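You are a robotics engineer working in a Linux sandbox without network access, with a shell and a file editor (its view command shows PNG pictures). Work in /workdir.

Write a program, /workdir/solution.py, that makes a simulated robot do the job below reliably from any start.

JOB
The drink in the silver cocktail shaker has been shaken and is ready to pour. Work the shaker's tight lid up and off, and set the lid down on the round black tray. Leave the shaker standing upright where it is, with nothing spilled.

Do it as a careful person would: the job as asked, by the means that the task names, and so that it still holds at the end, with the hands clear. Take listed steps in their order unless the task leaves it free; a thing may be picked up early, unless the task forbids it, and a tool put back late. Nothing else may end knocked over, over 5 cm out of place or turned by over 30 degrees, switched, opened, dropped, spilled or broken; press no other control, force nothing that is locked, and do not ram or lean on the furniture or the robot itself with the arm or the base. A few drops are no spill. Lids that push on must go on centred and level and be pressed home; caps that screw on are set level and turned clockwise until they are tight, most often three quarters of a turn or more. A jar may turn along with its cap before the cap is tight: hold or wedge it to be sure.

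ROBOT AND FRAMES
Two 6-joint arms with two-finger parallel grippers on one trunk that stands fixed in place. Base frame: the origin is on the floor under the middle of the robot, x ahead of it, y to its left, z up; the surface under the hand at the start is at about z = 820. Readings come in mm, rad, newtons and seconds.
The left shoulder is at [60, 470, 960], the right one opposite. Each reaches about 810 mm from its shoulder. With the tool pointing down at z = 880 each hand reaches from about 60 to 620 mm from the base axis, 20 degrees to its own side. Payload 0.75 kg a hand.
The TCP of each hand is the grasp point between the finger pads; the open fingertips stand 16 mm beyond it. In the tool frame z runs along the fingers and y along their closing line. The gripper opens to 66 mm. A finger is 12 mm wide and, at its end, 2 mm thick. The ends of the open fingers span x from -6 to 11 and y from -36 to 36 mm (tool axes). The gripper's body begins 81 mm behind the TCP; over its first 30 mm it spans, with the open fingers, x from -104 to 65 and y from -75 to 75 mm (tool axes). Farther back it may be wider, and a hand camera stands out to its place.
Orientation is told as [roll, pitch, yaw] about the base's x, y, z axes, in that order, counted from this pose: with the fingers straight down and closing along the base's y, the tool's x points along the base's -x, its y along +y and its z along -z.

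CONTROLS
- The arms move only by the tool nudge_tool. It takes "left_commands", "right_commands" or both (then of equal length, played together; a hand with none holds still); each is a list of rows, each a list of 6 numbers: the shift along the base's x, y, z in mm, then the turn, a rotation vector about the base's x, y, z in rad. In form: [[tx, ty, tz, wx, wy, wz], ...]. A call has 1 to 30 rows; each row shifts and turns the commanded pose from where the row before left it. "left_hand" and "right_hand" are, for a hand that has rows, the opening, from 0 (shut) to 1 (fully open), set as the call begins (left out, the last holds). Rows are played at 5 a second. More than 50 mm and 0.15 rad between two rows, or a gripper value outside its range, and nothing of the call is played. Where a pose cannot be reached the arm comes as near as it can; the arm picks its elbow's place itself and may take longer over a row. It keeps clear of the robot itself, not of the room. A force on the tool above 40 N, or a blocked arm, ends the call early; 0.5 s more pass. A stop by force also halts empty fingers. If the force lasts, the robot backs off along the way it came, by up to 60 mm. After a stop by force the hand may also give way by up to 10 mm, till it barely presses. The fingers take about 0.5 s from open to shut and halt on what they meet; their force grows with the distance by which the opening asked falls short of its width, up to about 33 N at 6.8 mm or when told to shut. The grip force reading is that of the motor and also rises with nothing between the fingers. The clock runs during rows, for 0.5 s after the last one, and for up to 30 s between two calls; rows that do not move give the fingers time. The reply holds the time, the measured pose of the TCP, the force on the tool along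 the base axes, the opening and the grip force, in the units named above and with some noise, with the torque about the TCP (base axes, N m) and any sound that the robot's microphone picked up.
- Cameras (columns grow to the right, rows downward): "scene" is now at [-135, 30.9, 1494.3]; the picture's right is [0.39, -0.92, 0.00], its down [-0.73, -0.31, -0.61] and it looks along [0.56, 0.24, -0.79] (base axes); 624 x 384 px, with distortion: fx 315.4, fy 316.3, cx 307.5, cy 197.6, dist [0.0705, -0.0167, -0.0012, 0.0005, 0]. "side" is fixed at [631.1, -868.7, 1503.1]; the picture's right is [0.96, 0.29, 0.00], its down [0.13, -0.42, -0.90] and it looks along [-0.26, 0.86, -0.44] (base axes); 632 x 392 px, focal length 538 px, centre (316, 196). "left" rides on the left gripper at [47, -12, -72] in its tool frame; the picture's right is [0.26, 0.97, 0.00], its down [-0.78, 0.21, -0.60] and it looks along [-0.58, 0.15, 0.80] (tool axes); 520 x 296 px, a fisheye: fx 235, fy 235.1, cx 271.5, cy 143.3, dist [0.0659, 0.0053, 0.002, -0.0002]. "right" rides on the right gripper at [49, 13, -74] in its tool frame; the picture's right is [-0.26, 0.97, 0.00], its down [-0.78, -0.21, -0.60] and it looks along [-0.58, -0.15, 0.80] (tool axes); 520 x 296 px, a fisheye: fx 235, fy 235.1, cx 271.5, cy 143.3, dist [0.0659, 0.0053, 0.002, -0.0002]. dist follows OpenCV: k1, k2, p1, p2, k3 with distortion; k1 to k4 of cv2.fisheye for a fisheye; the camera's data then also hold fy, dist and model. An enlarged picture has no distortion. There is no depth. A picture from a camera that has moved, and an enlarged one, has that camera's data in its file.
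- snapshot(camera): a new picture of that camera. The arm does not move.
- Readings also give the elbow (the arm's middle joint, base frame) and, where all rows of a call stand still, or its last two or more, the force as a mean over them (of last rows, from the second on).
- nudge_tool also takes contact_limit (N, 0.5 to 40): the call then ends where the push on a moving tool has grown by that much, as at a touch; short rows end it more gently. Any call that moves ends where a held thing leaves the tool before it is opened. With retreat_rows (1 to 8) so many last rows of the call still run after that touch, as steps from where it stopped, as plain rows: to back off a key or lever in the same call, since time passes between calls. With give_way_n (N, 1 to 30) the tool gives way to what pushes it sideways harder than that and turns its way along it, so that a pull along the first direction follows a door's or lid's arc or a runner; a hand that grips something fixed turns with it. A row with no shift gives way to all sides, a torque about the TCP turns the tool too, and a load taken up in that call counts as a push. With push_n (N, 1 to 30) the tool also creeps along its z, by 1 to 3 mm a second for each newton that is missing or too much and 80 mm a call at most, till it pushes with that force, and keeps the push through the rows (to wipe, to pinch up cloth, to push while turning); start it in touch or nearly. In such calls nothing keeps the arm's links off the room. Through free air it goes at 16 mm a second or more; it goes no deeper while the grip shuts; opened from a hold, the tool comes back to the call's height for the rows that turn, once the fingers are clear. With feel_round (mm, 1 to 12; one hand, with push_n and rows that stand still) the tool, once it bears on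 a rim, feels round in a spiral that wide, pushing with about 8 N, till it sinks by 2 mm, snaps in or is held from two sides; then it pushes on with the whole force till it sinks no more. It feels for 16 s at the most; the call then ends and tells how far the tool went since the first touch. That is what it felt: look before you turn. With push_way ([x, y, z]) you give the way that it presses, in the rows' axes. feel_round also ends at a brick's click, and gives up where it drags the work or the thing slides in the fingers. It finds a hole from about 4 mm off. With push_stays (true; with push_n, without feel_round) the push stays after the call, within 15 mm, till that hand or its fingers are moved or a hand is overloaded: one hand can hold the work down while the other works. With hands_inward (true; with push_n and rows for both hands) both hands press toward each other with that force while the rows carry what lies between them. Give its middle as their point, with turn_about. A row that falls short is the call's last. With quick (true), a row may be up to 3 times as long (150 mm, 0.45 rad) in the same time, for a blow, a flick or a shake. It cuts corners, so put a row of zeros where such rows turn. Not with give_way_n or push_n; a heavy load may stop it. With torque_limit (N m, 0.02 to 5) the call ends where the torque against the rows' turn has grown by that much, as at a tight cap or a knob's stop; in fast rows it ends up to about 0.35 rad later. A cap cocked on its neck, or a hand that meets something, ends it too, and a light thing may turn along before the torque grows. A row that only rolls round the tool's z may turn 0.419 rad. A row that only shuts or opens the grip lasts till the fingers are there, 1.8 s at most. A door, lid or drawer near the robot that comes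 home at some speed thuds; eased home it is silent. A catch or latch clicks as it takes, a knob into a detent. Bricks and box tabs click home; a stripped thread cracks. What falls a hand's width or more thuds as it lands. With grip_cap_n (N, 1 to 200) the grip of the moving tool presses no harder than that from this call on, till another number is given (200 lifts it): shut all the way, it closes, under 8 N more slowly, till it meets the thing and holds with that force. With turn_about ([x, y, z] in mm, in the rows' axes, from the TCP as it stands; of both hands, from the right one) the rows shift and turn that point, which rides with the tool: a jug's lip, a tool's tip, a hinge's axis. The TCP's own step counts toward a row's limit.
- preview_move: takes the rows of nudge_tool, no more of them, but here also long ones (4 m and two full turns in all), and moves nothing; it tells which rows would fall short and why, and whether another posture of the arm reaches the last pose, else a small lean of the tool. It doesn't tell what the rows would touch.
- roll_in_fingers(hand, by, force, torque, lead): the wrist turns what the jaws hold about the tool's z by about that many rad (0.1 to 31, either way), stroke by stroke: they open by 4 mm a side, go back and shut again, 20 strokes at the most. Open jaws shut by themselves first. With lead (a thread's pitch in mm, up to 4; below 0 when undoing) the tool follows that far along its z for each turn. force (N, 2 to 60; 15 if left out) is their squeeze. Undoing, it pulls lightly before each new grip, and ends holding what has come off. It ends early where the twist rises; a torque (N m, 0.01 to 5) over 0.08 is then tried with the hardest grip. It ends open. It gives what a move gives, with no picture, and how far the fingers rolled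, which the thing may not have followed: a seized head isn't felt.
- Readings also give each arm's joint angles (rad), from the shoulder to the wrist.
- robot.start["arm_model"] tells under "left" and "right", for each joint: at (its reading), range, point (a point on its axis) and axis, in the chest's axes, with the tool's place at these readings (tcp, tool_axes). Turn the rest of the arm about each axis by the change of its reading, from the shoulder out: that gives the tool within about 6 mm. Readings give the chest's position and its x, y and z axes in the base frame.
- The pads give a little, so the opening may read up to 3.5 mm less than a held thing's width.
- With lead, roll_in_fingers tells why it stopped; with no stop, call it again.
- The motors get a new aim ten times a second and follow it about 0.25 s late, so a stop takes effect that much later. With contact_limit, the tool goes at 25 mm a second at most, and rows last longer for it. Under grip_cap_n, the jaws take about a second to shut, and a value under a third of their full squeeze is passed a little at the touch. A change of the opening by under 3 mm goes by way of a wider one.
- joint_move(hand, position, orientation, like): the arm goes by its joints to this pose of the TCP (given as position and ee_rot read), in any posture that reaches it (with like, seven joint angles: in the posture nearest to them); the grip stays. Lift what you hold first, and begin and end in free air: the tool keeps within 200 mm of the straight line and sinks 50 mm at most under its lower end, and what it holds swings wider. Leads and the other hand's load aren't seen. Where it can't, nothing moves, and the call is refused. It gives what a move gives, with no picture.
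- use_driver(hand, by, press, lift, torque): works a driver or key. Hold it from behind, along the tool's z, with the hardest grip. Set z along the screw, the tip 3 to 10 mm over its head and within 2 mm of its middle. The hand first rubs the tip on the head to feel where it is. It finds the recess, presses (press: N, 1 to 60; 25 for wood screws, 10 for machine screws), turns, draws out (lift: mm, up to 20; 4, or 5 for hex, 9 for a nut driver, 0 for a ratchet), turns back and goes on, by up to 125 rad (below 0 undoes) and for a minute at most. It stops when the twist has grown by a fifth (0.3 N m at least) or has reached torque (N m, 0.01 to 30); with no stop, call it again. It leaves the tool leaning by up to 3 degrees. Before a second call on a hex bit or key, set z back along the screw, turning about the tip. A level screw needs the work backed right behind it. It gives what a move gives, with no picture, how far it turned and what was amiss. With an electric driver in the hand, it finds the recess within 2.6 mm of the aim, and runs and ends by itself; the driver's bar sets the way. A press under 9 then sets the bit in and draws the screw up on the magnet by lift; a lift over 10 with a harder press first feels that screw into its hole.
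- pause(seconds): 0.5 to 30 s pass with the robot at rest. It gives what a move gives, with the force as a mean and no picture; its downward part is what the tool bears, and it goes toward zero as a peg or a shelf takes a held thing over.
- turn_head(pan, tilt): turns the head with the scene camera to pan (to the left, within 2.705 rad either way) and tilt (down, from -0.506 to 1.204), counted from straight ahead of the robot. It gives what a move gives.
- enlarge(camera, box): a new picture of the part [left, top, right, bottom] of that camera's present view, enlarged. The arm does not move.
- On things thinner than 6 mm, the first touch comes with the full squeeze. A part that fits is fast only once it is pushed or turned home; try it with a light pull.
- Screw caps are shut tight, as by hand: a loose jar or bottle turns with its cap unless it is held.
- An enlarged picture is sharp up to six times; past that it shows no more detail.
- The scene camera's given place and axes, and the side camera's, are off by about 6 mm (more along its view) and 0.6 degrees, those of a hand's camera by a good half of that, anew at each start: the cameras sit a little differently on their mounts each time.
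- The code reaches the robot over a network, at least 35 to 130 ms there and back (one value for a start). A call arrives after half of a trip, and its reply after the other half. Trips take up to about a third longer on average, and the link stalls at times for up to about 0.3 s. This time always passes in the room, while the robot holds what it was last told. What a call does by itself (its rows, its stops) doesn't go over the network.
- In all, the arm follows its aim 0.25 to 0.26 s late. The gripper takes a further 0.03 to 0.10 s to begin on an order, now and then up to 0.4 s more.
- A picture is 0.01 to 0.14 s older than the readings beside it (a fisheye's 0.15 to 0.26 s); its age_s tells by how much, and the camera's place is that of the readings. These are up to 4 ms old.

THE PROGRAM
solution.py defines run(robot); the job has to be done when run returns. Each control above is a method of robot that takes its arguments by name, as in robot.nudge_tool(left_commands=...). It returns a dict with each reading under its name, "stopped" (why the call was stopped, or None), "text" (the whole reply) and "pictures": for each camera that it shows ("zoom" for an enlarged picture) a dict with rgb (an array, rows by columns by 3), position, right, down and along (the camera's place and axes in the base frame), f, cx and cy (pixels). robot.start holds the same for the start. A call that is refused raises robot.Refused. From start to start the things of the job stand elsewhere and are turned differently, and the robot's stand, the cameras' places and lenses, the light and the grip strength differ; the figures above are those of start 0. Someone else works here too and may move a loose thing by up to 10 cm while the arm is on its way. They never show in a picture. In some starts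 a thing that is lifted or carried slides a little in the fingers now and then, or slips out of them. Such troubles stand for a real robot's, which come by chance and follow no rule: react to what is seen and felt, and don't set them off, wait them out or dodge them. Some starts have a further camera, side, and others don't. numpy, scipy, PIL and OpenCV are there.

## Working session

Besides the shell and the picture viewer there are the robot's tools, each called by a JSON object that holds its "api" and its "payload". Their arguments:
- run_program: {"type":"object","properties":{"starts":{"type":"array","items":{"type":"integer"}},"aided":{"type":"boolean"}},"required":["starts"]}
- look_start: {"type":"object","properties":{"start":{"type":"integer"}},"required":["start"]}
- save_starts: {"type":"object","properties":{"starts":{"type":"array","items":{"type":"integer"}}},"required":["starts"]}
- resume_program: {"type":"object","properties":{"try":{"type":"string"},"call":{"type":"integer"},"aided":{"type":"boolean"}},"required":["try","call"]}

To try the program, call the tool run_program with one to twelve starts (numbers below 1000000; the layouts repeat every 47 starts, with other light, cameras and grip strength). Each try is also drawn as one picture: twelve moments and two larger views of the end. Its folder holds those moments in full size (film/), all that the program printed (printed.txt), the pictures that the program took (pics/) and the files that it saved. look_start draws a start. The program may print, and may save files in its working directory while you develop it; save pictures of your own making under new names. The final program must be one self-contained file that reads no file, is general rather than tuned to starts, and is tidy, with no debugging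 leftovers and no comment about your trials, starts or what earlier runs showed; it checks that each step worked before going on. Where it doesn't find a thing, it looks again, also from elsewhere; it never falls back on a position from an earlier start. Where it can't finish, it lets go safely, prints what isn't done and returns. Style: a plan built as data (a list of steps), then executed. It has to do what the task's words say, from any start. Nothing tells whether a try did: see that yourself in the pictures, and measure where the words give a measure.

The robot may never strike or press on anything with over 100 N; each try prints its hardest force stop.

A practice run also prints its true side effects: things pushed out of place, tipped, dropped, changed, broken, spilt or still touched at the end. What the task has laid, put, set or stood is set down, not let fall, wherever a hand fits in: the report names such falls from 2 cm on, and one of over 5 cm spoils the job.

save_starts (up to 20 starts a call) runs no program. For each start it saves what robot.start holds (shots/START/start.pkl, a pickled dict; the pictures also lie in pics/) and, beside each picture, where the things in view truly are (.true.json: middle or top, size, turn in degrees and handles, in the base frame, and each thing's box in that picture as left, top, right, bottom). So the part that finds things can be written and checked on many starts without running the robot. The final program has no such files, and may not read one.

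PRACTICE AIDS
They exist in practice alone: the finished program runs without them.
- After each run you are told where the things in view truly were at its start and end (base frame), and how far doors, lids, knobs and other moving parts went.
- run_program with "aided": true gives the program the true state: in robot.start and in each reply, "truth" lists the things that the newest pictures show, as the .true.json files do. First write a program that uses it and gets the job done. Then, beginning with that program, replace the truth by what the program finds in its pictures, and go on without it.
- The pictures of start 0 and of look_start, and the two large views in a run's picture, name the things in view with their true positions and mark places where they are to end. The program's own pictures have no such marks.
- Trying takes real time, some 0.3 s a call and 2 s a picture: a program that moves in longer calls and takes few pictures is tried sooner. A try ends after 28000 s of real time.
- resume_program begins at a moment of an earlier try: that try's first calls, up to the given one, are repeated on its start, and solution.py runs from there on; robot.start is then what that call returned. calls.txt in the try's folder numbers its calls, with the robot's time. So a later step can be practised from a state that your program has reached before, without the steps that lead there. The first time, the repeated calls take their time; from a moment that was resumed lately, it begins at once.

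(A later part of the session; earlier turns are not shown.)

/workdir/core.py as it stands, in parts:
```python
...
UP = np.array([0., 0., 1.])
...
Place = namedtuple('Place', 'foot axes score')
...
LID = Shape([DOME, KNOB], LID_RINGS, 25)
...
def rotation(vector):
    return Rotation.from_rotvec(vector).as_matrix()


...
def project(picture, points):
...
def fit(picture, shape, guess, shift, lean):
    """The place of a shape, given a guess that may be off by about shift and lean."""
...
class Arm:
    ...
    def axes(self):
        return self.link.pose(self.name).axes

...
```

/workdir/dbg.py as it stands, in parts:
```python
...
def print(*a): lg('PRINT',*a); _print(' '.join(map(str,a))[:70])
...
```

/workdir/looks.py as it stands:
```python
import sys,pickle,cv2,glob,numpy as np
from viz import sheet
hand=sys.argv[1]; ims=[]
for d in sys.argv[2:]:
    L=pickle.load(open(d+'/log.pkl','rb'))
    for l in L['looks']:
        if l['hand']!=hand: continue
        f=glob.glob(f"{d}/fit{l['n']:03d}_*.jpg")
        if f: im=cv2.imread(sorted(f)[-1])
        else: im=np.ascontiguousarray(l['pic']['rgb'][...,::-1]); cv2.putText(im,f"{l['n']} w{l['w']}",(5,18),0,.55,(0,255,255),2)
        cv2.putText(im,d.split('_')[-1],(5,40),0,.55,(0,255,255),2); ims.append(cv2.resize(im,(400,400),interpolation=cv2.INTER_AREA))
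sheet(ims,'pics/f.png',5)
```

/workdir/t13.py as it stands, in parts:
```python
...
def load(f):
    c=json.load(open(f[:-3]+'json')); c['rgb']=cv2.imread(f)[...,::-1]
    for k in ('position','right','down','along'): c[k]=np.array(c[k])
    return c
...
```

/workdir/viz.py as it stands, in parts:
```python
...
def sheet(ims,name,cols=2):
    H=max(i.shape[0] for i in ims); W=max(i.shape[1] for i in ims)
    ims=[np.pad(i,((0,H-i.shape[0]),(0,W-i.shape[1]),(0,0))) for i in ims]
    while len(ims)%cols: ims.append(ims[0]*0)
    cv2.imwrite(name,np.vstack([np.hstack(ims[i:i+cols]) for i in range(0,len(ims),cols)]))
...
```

```bash
cd /workdir && cut -c1-200 runs/019_start10/log.txt | head -150; python looks.py left runs/019_start10
```

```text
===== stand_back
===== take_stock
[1] turn_head t=113.1
    T shaker[443.0, -2.0, 903.0] y104.0 t0
[2] snapshot t=None scene
>> search 20 [  0.   0. 100.] [([505, 300], 0.42), ([460, 295], 0.15), ([455, -180], 0.09)]
[3] snapshot t=None scene
>> search 80 [  0.   0. 100.] [([455, 0], 0.12), ([545, -15], 0.11), ([720, 740], 0.1)]
>> search 80 [  0.   0. 100.] [([440, 0], 0.3), ([285, 95], 0.12), ([355, 505], 0.11)]
[4] enlarge t=None scene
>> fit 0.284 [437.5   0.5 903.1] d [-2.5  0.5  3.1] tilt [ 0.4 -0. ]
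[5] enlarge t=None scene
>> fit 0.119 [ 446.5  -15.5 1004.5] d [  9.5 -15.9   0.4] tilt [-6.7 -3.7]
===== find_loose_lid
>> search 25 [  0.   0. 100.] [([410, 125], 0.22), ([530, -55], 0.06), ([425, -85], 0.06)]
[6] enlarge t=None scene
>> fit 0.171 [404.4 120.9 847.3] d [-5.6 -4.1  2.3] tilt [-14.6 -12.6]
[7] joint_move t=123.9
    l c[ 295.   238.3 1160. ] p[ 297.   237.6 1153.6] F[ 4.9 -4.   6.2] w65.4 g0.1 q[ 0. 57.  0.]
    T shaker[443.0, -2.0, 903.0] y104.0 t0 er lid[407.0, 114.0, 849.0] y-99.0 t122
[8] joint_move t=125.3
    l c[335.7 198.3 966.3] p[334.7 198.4 966.9] F[ 1.4 -0.9  7. ] w65.4 g0.1 q[-0. 55.  0.]
[9] pause t=126.4
[10] enlarge t=None left
>> look left [ 5.6 -2.5 -6. ] 0.39
>> any 0.354 [401.9 111.4 851. ] tilt 123.0 head -19.0
>> any 0.349 [390.2 105.9 848.3] tilt 138.0 head -87.0
>> any 0.338 [400.6  99.2 838.5] tilt 138.0 head -88.0
>> any 0.328 [399.8  99.5 839.1] tilt 138.0 head -89.0
===== face_lid
>> grip 57.5 1 -1 cost 0.81 lid [382.1 118.2 864.6] [ 79. -27. -55.]
[11] joint_move t=153.6
    l c[ 294.9  238.2 1160. ] p[ 298.2  235.4 1145.6] F[ 2.2  0.6 -9.6] w65.4 g0.0 q[ 0. 91. -0.]
[12] joint_move t=155.2
    l c[ 234.1  189.6 1160. ] p[ 237.5  187.6 1153. ] F[ 7.2 -8.3  8.5] w65.4 g0.0 q[ 1. 57. 60.]
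[13] joint_move t=156.4
    l c[237.9 183.4 996.4] p[237.5 183.2 998.2] F[0.8 0.2 7.5] w65.4 g0.0 q[ 0. 39. 61.]
===== grip_lid
[14] joint_move t=157.4
    l c[280.5 164.6 958.5] p[275.9 168.9 953.3] F[-7.9  9.2 -2. ] w65.4 g0.1 q[ 0. 31. 58.]
[15] nudge_tool t=159.1
    l c[0. 0. 0.] p[276.8 168.1 953.6] F[-7.8  8.9 -0.1] w65.4 g0.1 q[ 0. 30. 58.]
[16] enlarge t=None left
>> look left [ 5.6 -2.5 -6. ] 0.39
>> fit 0.352 [412.6 104.1 849.6] d [10.7 -7.3 -1.4] tilt [ 45.6 -21.1]
[17] nudge_tool t=161.7
    l c[ 57.8 -20.7 -38.9] p[333.6 147.9 913.5] F[-8.9  9.3  1. ] w65.4 g0.0 q[ 0. 22. 42.]
[18] enlarge t=None left
>> look left [ 5.6 -2.5 -6. ] 0.39
>> fit 0.307 [414.8 107.8 848.1] d [ 2.2  3.8 -1.6] tilt [ 43.7 -22.8]
[19] nudge_tool t=164.2
    l c[ 18.  -47.8  -5.8] p[354.3 100.7 908. ] F[-8.  12.6 -0.4] w65.4 g0.0 q[-1. 23. 42.]
[20] nudge_tool t=165.2
    l c[-2.  -1.6  0. ] p[353.1  99.2 907.4] F[-5.1  8.8 -0.3] w65.4 g0.2 q[ 0. 23. 41.]
[21] enlarge t=None left
>> look left [ 5.6 -2.5 -6. ] 0.39
>> fit 0.342 [406.3 111.5 852.5] d [-8.4  3.6  4.4] tilt [ 44.5 -18.9]
[22] nudge_tool t=167.6
    l c[11.4 -8.  -5.1] p[362.7  89.7 902.3] F[-11.3  11.6  -0.8] w65.4 g0.0 q[ 1. 24. 48.]
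[23] nudge_tool t=168.6
    l c[1.8 1.4 0. ] p[364.1  90.3 902.3] F[-5.5  5.3  2.3] w65.4 g0.0 q[ 0. 24. 49.]
[24] enlarge t=None left
>> look left [ 5.6 -2.5 -6. ] 0.39
>> fit 0.357 [407.1 112.3 851.6] d [ 0.8  0.8 -0.9] tilt [ 44.7 -17.1]
[25] nudge_tool t=171.6
    l c[ 19.2  -6.7 -13.2] p[381.9  84.8 888.7] F[-11.1  12.3   1.3] w65.4 g0.0 q[ 0. 23. 51.]
    T shaker[443.0, -2.0, 903.0] y104.0 t0 er lid[408.0, 113.0, 849.0] y-98.0 t122
[26] nudge_tool t=173.8
    l c[0. 0. 0.] p[384.3  84.  889.9] F[-6.1  5.8  2.4] w2.5 g23.3 q[-0. 23. 51.]
    T shaker[443.0, -2.0, 903.0] y104.0 t0 er lid[404.0, 118.0, 849.0] y-87.0 t122
[27] enlarge t=None left
>> look left [ 5.6 -2.5 -6. ] 0.39
>> fit 0.244 [404.2 114.3 853.3] d [-2.9  2.   1.8] tilt [ 44.1 -15.7]
===== lift_lid
[28] nudge_tool t=176.0
    l c[-2.3  2.8  0.4] p[384.6  83.8 890. ] F[ 7.1 -7.9  6.2] w2.4 g23.1 q[-0. 23. 51.]
    T shaker[443.0, -2.0, 903.0] y104.0 t0 er lid[404.0, 118.0, 849.0] y-86.0 t122
[29] nudge_tool t=179.0
    l c[ 0.  0. 80.] p[382.2  87.6 949.3] F[-0.2  0.4 -9.9] w2.6 g22.8 q[-0. 36. 52.]
    T shaker[443.0, -2.0, 903.0] y104.0 t0 er lid[402.0, 121.0, 907.0] y-88.0 t122
[30] enlarge t=None left
>> look left [ 5.6 -2.5 -6. ] 0.39
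>> fit 0.311 [401.7 119.9 911. ] d [ 1.   0.7 -2.1] tilt [ 45.4 -10.4]
===== carry_lid
[31] snapshot t=None scene
    T shaker[443.0, -2.0, 903.0] y104.0 t0 er lid[402.0, 120.0, 908.0] y-88.0 t122
>> search 20 [  0.   0. 100.] [([500, 295], 0.19), ([485, 645], 0.11), ([460, 270], 0.11)]
[32] turn_head t=183.0
    T shaker[443.0, -2.0, 903.0] y104.0 t0 er lid[403.0, 119.0, 909.0] y-89.0 t122
[33] snapshot t=None scene
>> search 20 [  0.   0. 100.] [([505, 300], 0.21), ([465, 275], 0.13), ([535, 385], 0.11)]
[34] turn_head t=186.2
    T shaker[443.0, -2.0, 903.0] y104.0 t0 er lid[403.0, 119.0, 911.0] y-89.0 t122
[35] snapshot t=None scene
>> search 20 [  0.   0. 100.] [([500, 295], 0.22), ([480, 0], 0.12), ([550, 310], 0.11)]
[36] turn_head t=188.9
    T shaker[443.0, -2.0, 903.0] y104.0 t0 er lid[403.0, 118.0, 911.0] y-89.0 t121
[37] snapshot t=None scene
>> search 20 [  0.   0. 100.] [([500, 275], 0.18), ([450, 715], 0.13), ([540, 645], 0.11)]
===== SETBACK in carry_lid the tray was not found
PRINT Could not carry the lid to the tray: the tray was not found
===== stand_back
[38] enlarge t=None left
    T shaker[443.0, -2.0, 903.0] y104.0 t0 er lid[404.0, 118.0, 912.0] y-89.0 t121
>> look left [ 5.6 -2.5 -6. ] 0.39
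>> fit 0.305 [403.9 117.9 914.8] d [ 1.3 -0.5 -0.7] tilt [ 45.8 -10. ]
===== take_stock
===== carry_lid
[39] turn_head t=192.4
    T shaker[443.0, -2.0, 903.0] y104.0 t0 er lid[404.0, 118.0, 912.0] y-90.0 t121
[40] snapshot t=None scene
>> search 20 [  0.   0. 100.] [([500, 295], 0.18), ([485, 645], 0.11), ([460, 270], 0.1)]
[41] turn_head t=195.2
    T shaker[443.0, -2.0, 903.0] y104.0 t0 er lid[404.0, 118.0, 913.0] y-90.0 t121
[42] snapshot t=None scene
>> search 20 [  0.   0. 100.] [([505, 300], 0.2), ([465, 275], 0.13), ([540, 390], 0.11)]
[43] turn_head t=198.0
    T shaker[443.0, -2.0, 903.0] y104.0 t0 er lid[404.0, 118.0, 914.0] y-90.0 t121
[44] snapshot t=None scene
>> search 20 [  0.   0. 100.] [([500, 295], 0.22), ([480, 5], 0.13), ([485, 620], 0.1)]
[45] turn_head t=200.7
[46] snapshot t=None scene
>> search 20 [  0.   0. 100.] [([505, 300], 0.19), ([450, 720], 0.12), ([485, 10], 0.1)]
===== SETBACK in carry_lid the tray was not found
PRINT Could not carry the lid to the tray: the tray was not found
===== stand_back
[47] enlarge t=None left
>> look left [ 5.6 -2.5 -6. ] 0.39
>> fit 0.302 [402.7 117.7 920.1] d [-1.4  0.3  2.6] tilt [ 47.3 -10.6]
===== take_stock
===== carry_lid
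[48] turn_head t=204.4
    T shaker[443.0, -2.0, 903.0] y104.0 t0 er lid[404.0, 117.0, 915.0] y-90.0 t121
[49] snapshot t=None scene
>> search 20 [  0.   0. 100.] [([500, 295], 0.18), ([460, 270], 0.12), ([485, 620], 0.1)]
[50] turn_head t=207.0
[51] snapshot t=None scene
>> search 20 [  0.   0. 100.] [([505, 300], 0.2), ([465, 275], 0.13), ([545, 390], 0.12)]
[52] turn_head t=210.0
    T shaker[443.0, -2.0, 903.0] y104.0 t0 er lid[404.0, 117.0, 916.0] y-90.0 t121
[53] snapshot t=None scene
>> search 20 [  0.   0. 100.] [([500, 295], 0.22), ([480, 5], 0.12), ([485, 645], 0.11)]
[54] joint_move t=212.9
    l c[ 272.3  217.4 1160. ] p[ 275.7  213.4 1149.9] F[ 5.3 -4.6  1.7] w0.0 g18.0 q[-0. 72. 52.]
    T shaker[444.0, -3.0, 903.0] y103.0 t0
[55] nudge_tool t=213.7 STOP=stopped in row 1 (left hand): the held thing left the tool; the commanded pose is now the measured one HEARD thud
    l c[ 242.2   50.2 -176.8] p[ 276.9  214.3 1150.4] F[ 2.  -0.7  0.8] w0.0 g18.6 q[-0. 72. 52.]
    # stopped in row 1 (left hand): the held thing left the tool; the commanded pose is now the measured one
===== SETBACK in carry_lid stopped in row 1 (left hand): the held thing left the tool; the commanded pose is now the measured one
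PRINT Could not carry the lid to the tray: stopped in row 1 (left hand): the held thing left the tool; the commanded pose is now the measured one
```

View /workdir/pics/f.png

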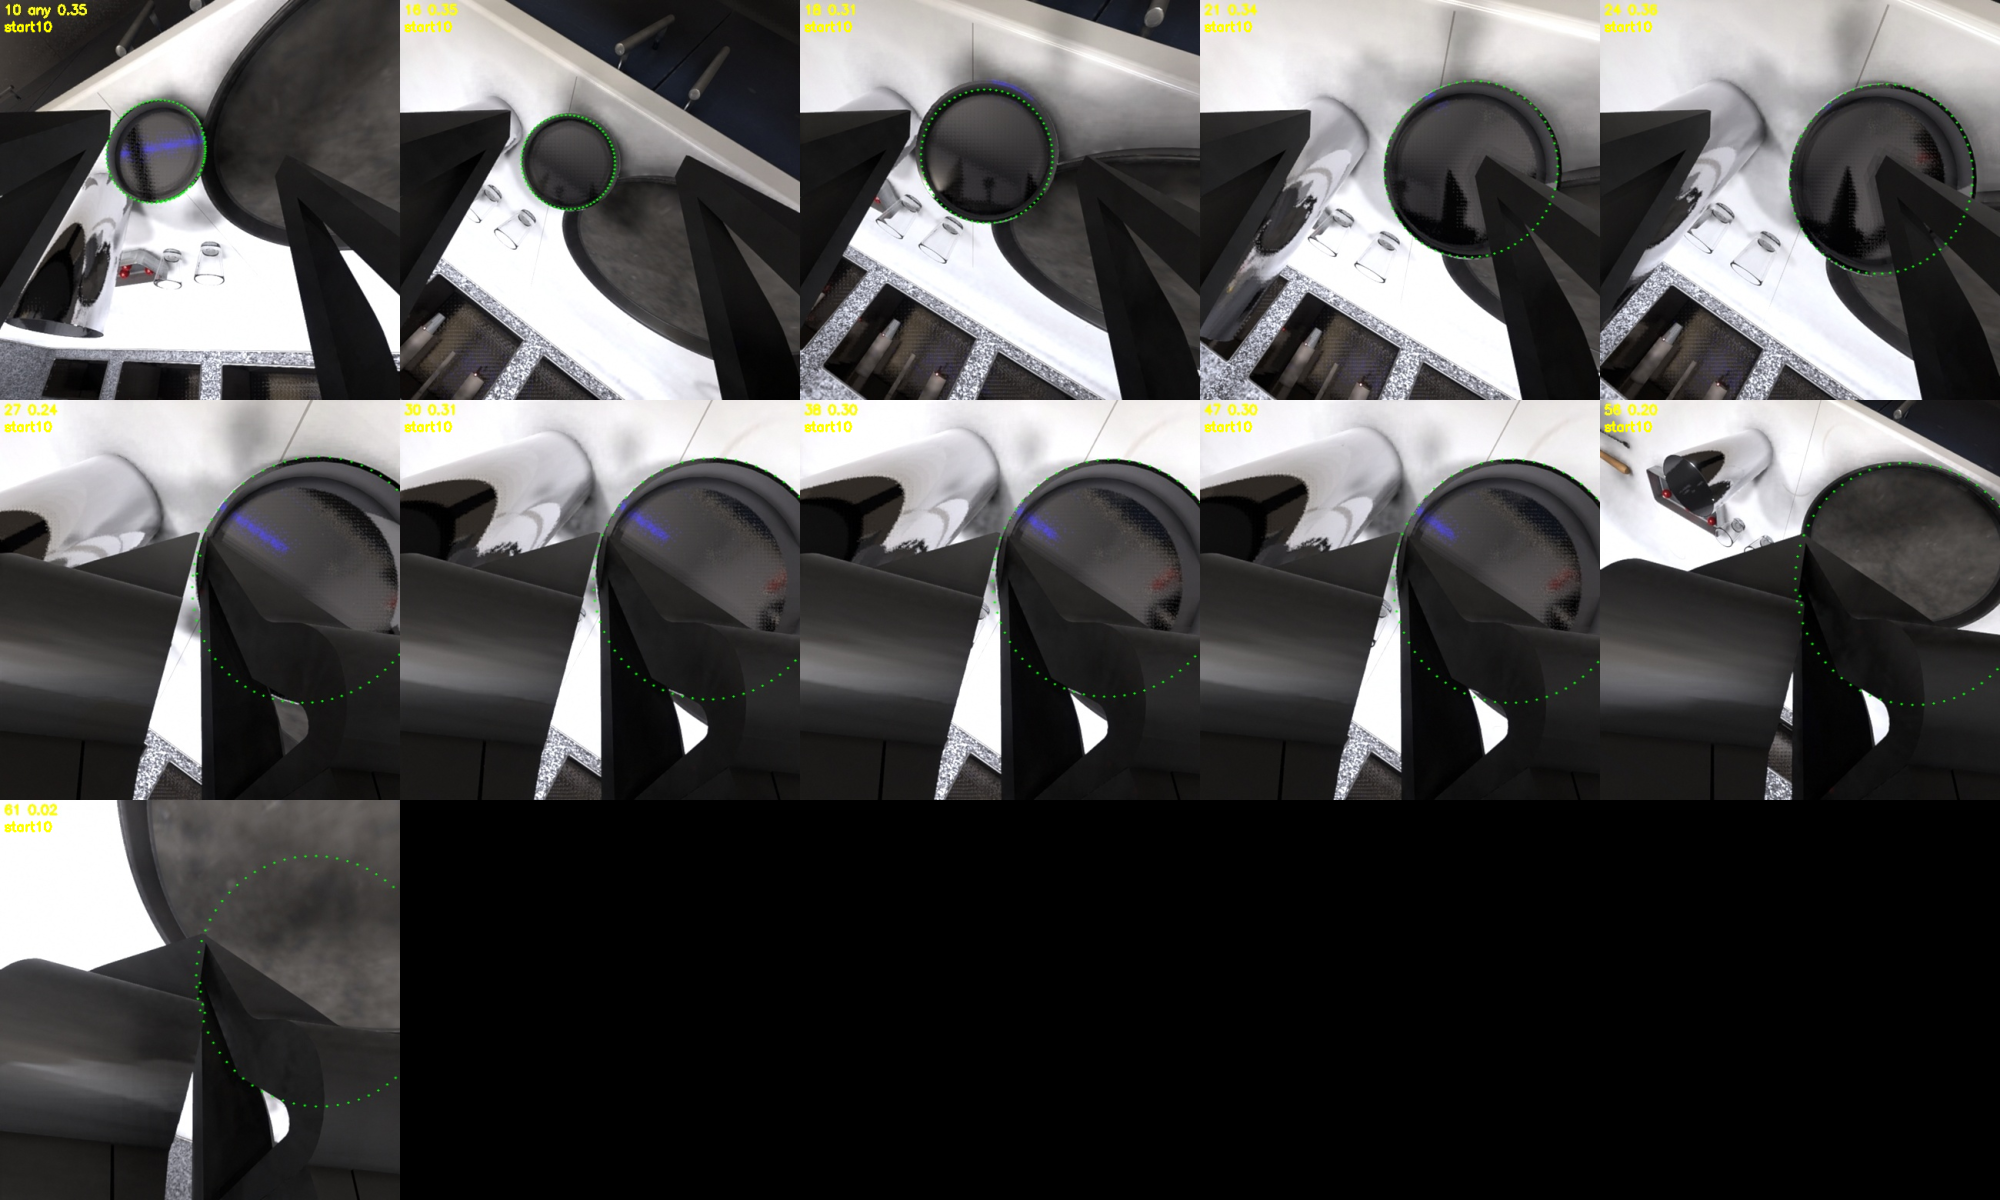

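View /workdir/runs/019_start10/film.png

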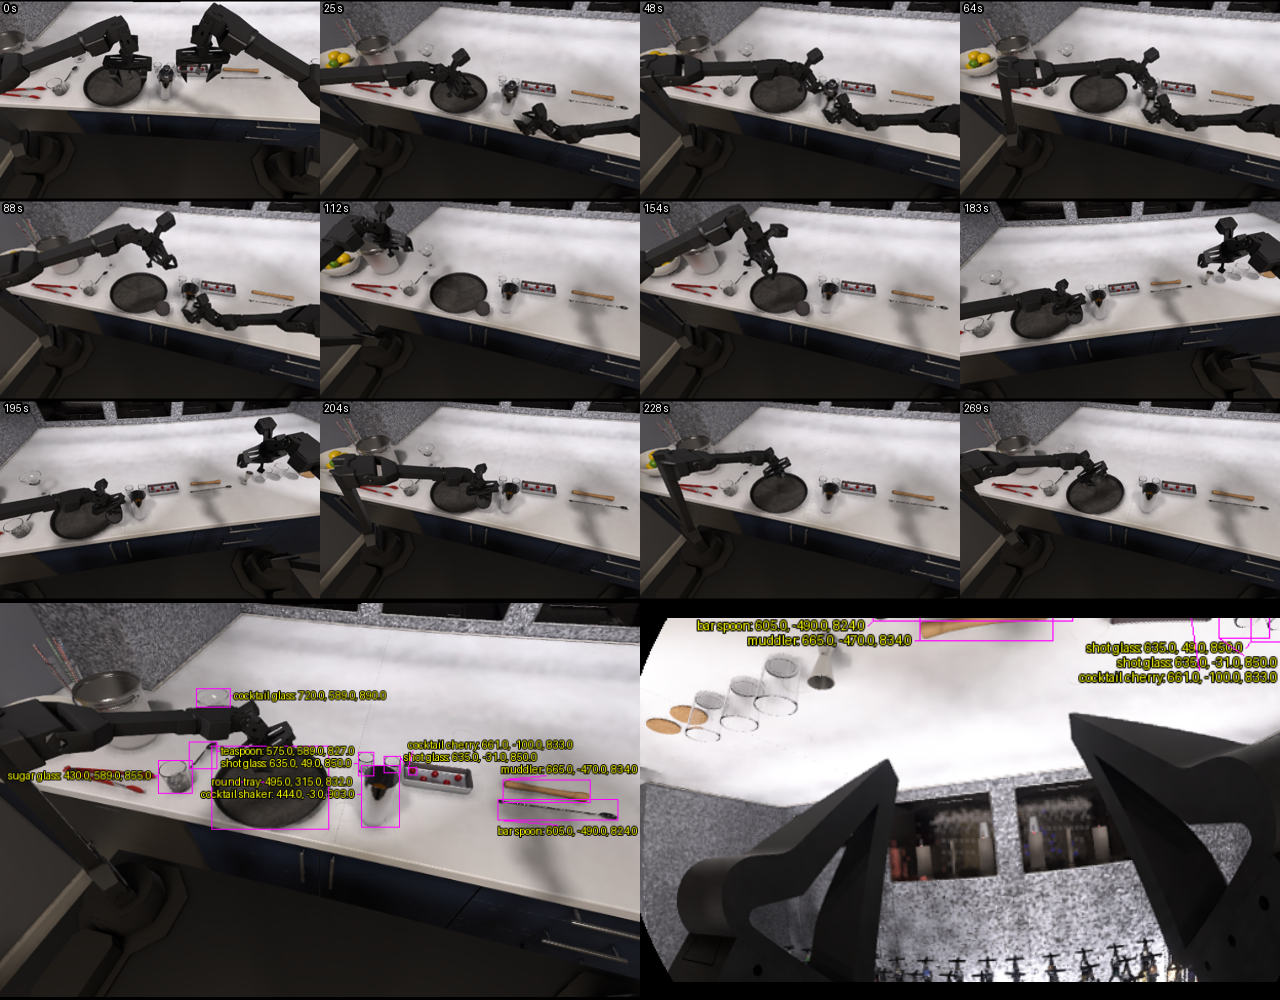

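```bash
cd /workdir && python - <<'E'
import pickle
L=pickle.load(open('runs/019_start10/log.pkl','rb'))
last=None
for i,(n,kw,r) in enumerate(L['log']):
    for t in r.get('truth',[]) or []:
        if t['name']=='round tray' and t['centre']!=last: last=t['centre']; print(i+1,n,last)
E
cut -c1-170 runs/019_start10/log.txt | sed -n '150,215p' | grep -v '^    T'
```

```text
1 turn_head [505.0, 295.0, 832.0]
88 nudge_tool [507.0, 295.0, 832.0]
89 nudge_tool [506.0, 295.0, 832.0]
90 nudge_tool [496.0, 314.0, 832.0]
93 nudge_tool [495.0, 315.0, 832.0]
PRINT Could not carry the lid to the tray: stopped in row 1 (left hand): the held thing left the tool; the commanded pose is now the measured one
===== stand_back
[56] enlarge t=None left
>> look left [ 5.6 -2.5 -6. ] 0.39
>> fit 0.201 [ 296.6  247.7 1113.7] d [ 0.5  1.4 -0.2] tilt [48.8 -8.6]
===== take_stock
===== carry_lid
[57] turn_head t=216.1
[58] snapshot t=None scene
>> search 20 [  0.   0. 100.] [([505, 300], 0.42), ([460, 300], 0.16), ([485, 620], 0.12)]
[59] nudge_tool t=219.3
    l c[107.5  23.4   0. ] p[ 379.2  240.  1149. ] F[-11.4   6.3  -8.1] w0.0 g18.2 q[ 0. 71. 39.]
[60] nudge_tool t=222.2
    l c[ 145.1   28.2 -175.2] p[522.4 266.4 972.4] F[-14.9   6.3  -1.4] w0.0 g18.3 q[-0. 42. 54.]
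[61] enlarge t=None left
>> look left [ 5.6 -2.5 -6. ] 0.39
>> fit 0.024 [521.4 303.6 936.2] d [-2.1 -1.1  1. ] tilt [46.7 14.4]
===== SETBACK in carry_lid the lid is not in the fingers
PRINT Could not carry the lid to the tray: the lid is not in the fingers
===== put_lid_anywhere
[62] nudge_tool t=224.6
    l c[  0.   0. -20.] p[526.8 265.5 959.2] F[ 1.8 -1.4  6.9] w0.0 g18.3 q[-0. 38. 54.]
[63] nudge_tool t=225.8
    l c[ 0.  0. -5.] p[527.3 265.3 954. ] F[ 2.7 -2.   6.7] w0.0 g18.4 q[-0. 37. 54.]
[64] nudge_tool t=227.1
    l c[ 0.  0. -5.] p[527.1 265.6 948.6] F[ 3.  -1.   7.8] w0.0 g18.3 q[-0. 36. 54.]
[65] nudge_tool t=228.3
    l c[ 0.  0. -5.] p[527.6 265.5 943.6] F[ 2.9 -1.8  6.5] w0.0 g18.2 q[-0. 36. 54.]
[66] nudge_tool t=229.5
    l c[ 0.  0. -5.] p[526.6 265.8 938. ] F[ 1.8 -0.7  6.5] w0.0 g18.0 q[-0. 34. 54.]
[67] nudge_tool t=230.8
    l c[ 0.  0. -5.] p[526.9 265.8 933.5] F[ 3.4 -0.9  6.2] w0.0 g18.0 q[-0. 34. 54.]
[68] nudge_tool t=232.0
    l c[ 0.  0. -5.] p[526.9 265.8 928.8] F[ 3.3 -1.5  5.4] w0.0 g18.2 q[-0. 33. 54.]
[69] nudge_tool t=233.2
    l c[ 0.  0. -5.] p[526.4 266.  923.5] F[ 1.9 -0.7  6.4] w0.0 g17.8 q[-0. 32. 54.]
[70] nudge_tool t=234.4
    l c[ 0.  0. -5.] p[526.5 265.8 918. ] F[ 2.7 -1.7  7.3] w0.0 g18.1 q[-0. 31. 54.]
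[71] nudge_tool t=235.7
    l c[ 0.  0. -5.] p[526.8 265.9 913.3] F[ 2.7 -1.4  6. ] w0.0 g17.6 q[-0. 30. 54.]
[72] nudge_tool t=236.9
    l c[ 0.  0. -5.] p[527.  265.9 908.2] F[ 3.3 -1.7  6.1] w0.0 g17.8 q[-0. 29. 54.]
[73] nudge_tool t=238.1
    l c[ 0.  0. -5.] p[526.9 265.5 903.8] F[ 3.6 -1.3  6.4] w0.0 g18.1 q[-0. 29. 54.]
[74] nudge_tool t=239.3
    l c[ 0.  0. -5.] p[526.7 265.9 899. ] F[ 2.6 -1.6  7.3] w0.0 g17.7 q[-0. 28. 54.]
[75] nudge_tool t=240.6
    l c[ 0.  0. -5.] p[526.8 265.8 894.6] F[ 3.7 -1.8  6.5] w0.0 g18.4 q[-0. 27. 54.]
[76] nudge_tool t=241.8
    l c[ 0.  0. -5.] p[526.8 265.7 888.6] F[ 2.1 -1.9  6.2] w0.0 g18.4 q[-0. 26. 54.]
[77] nudge_tool t=243.0
    l c[ 0.  0. -5.] p[526.8 265.8 883.7] F[ 3.9 -1.4  6.4] w0.0 g18.7 q[-0. 25. 54.]
[78] nudge_tool t=244.2
    l c[ 0.  0. -5.] p[527.  265.9 878.3] F[ 3.6 -2.2  5.3] w0.0 g19.0 q[-0. 25. 54.]
[79] nudge_tool t=245.5
    l c[ 0.  0. -5.] p[527.1 265.8 873.9] F[ 3.7 -2.1  6.2] w0.0 g18.1 q[-0. 24. 54.]
[80] nudge_tool t=246.7
    l c[ 0.  0. -5.] p[526.7 265.9 867.7] F[ 3.9 -0.6  6.6] w0.0 g18.7 q[-0. 23. 54.]
[81] nudge_tool t=247.9
    l c[ 0.  0. -5.] p[527.  265.7 863.5] F[3.  0.1 6. ] w0.0 g18.5 q[-0. 22. 54.]
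[82] nudge_tool t=249.1
    l c[ 0.  0. -5.] p[527.  265.8 858. ] F[ 3.2 -0.8  6.1] w0.0 g18.2 q[-0. 21. 54.]
[83] nudge_tool t=250.4
    l c[ 0.  0. -5.] p[526.8 265.8 853.2] F[ 3.4 -1.4  5.7] w0.0 g17.9 q[-0. 21. 54.]
[84] nudge_tool t=251.6
    l c[ 0.  0. -5.] p[526.9 265.8 848.1] F[ 2.7 -2.2  6.3] w0.0 g18.2 q[-0. 20. 54.]
```

```bash
cd /workdir && python - <<'E'
import pickle,cv2,numpy as np
from core import *
from viz import sheet
ims=[]
for d,n in (('018_start10',91),('019_start10',18),('019_start10',24)):
    L=pickle.load(open(f'runs/{d}/log.pkl','rb'))
    f=[f for f in L['fits'] if f['n']==n][0]; pic=f['pic']
    if d[2]=='8':
        A=rotation(UP*.1)@rotation([0,2.11,0]); pl=fit(pic,LID,Place(np.array([418,110,853.])-A[:,2]*25,A,0),3,.02)
    else: pl=Place(*f['place'])
    c=project(pic,pl.foot+pl.axes[:,2]*10); im=np.uint8(255*(pic['rgb'][...,::-1]/255.)**.55)
    k=3; x0,y0=c-140
    M=np.float32([[k,0,-k*x0],[0,k,-k*y0]]); big=cv2.warpAffine(im,M,(840,840),flags=cv2.INTER_CUBIC)
    ims.append(big.copy())
    for h,r,col in ((1.8,44.6,(0,255,0)),(0,41.5,(0,255,255)),(9,38,(0,0,255)),(9,41.5,(255,0,0))):
        a=np.linspace(0,2*np.pi,40); P=np.c_[r*np.cos(a),r*np.sin(a),h+0*a]@pl.axes.T+pl.foot
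        for p in project(pic,P): cv2.circle(big,tuple(((p-[x0,y0])*k).astype(int)),2,col,-1)
    ims.append(big)
sheet(ims[::2]+ims[1::2],'pics/f.png',3)
E
```

```text
(no output)
```

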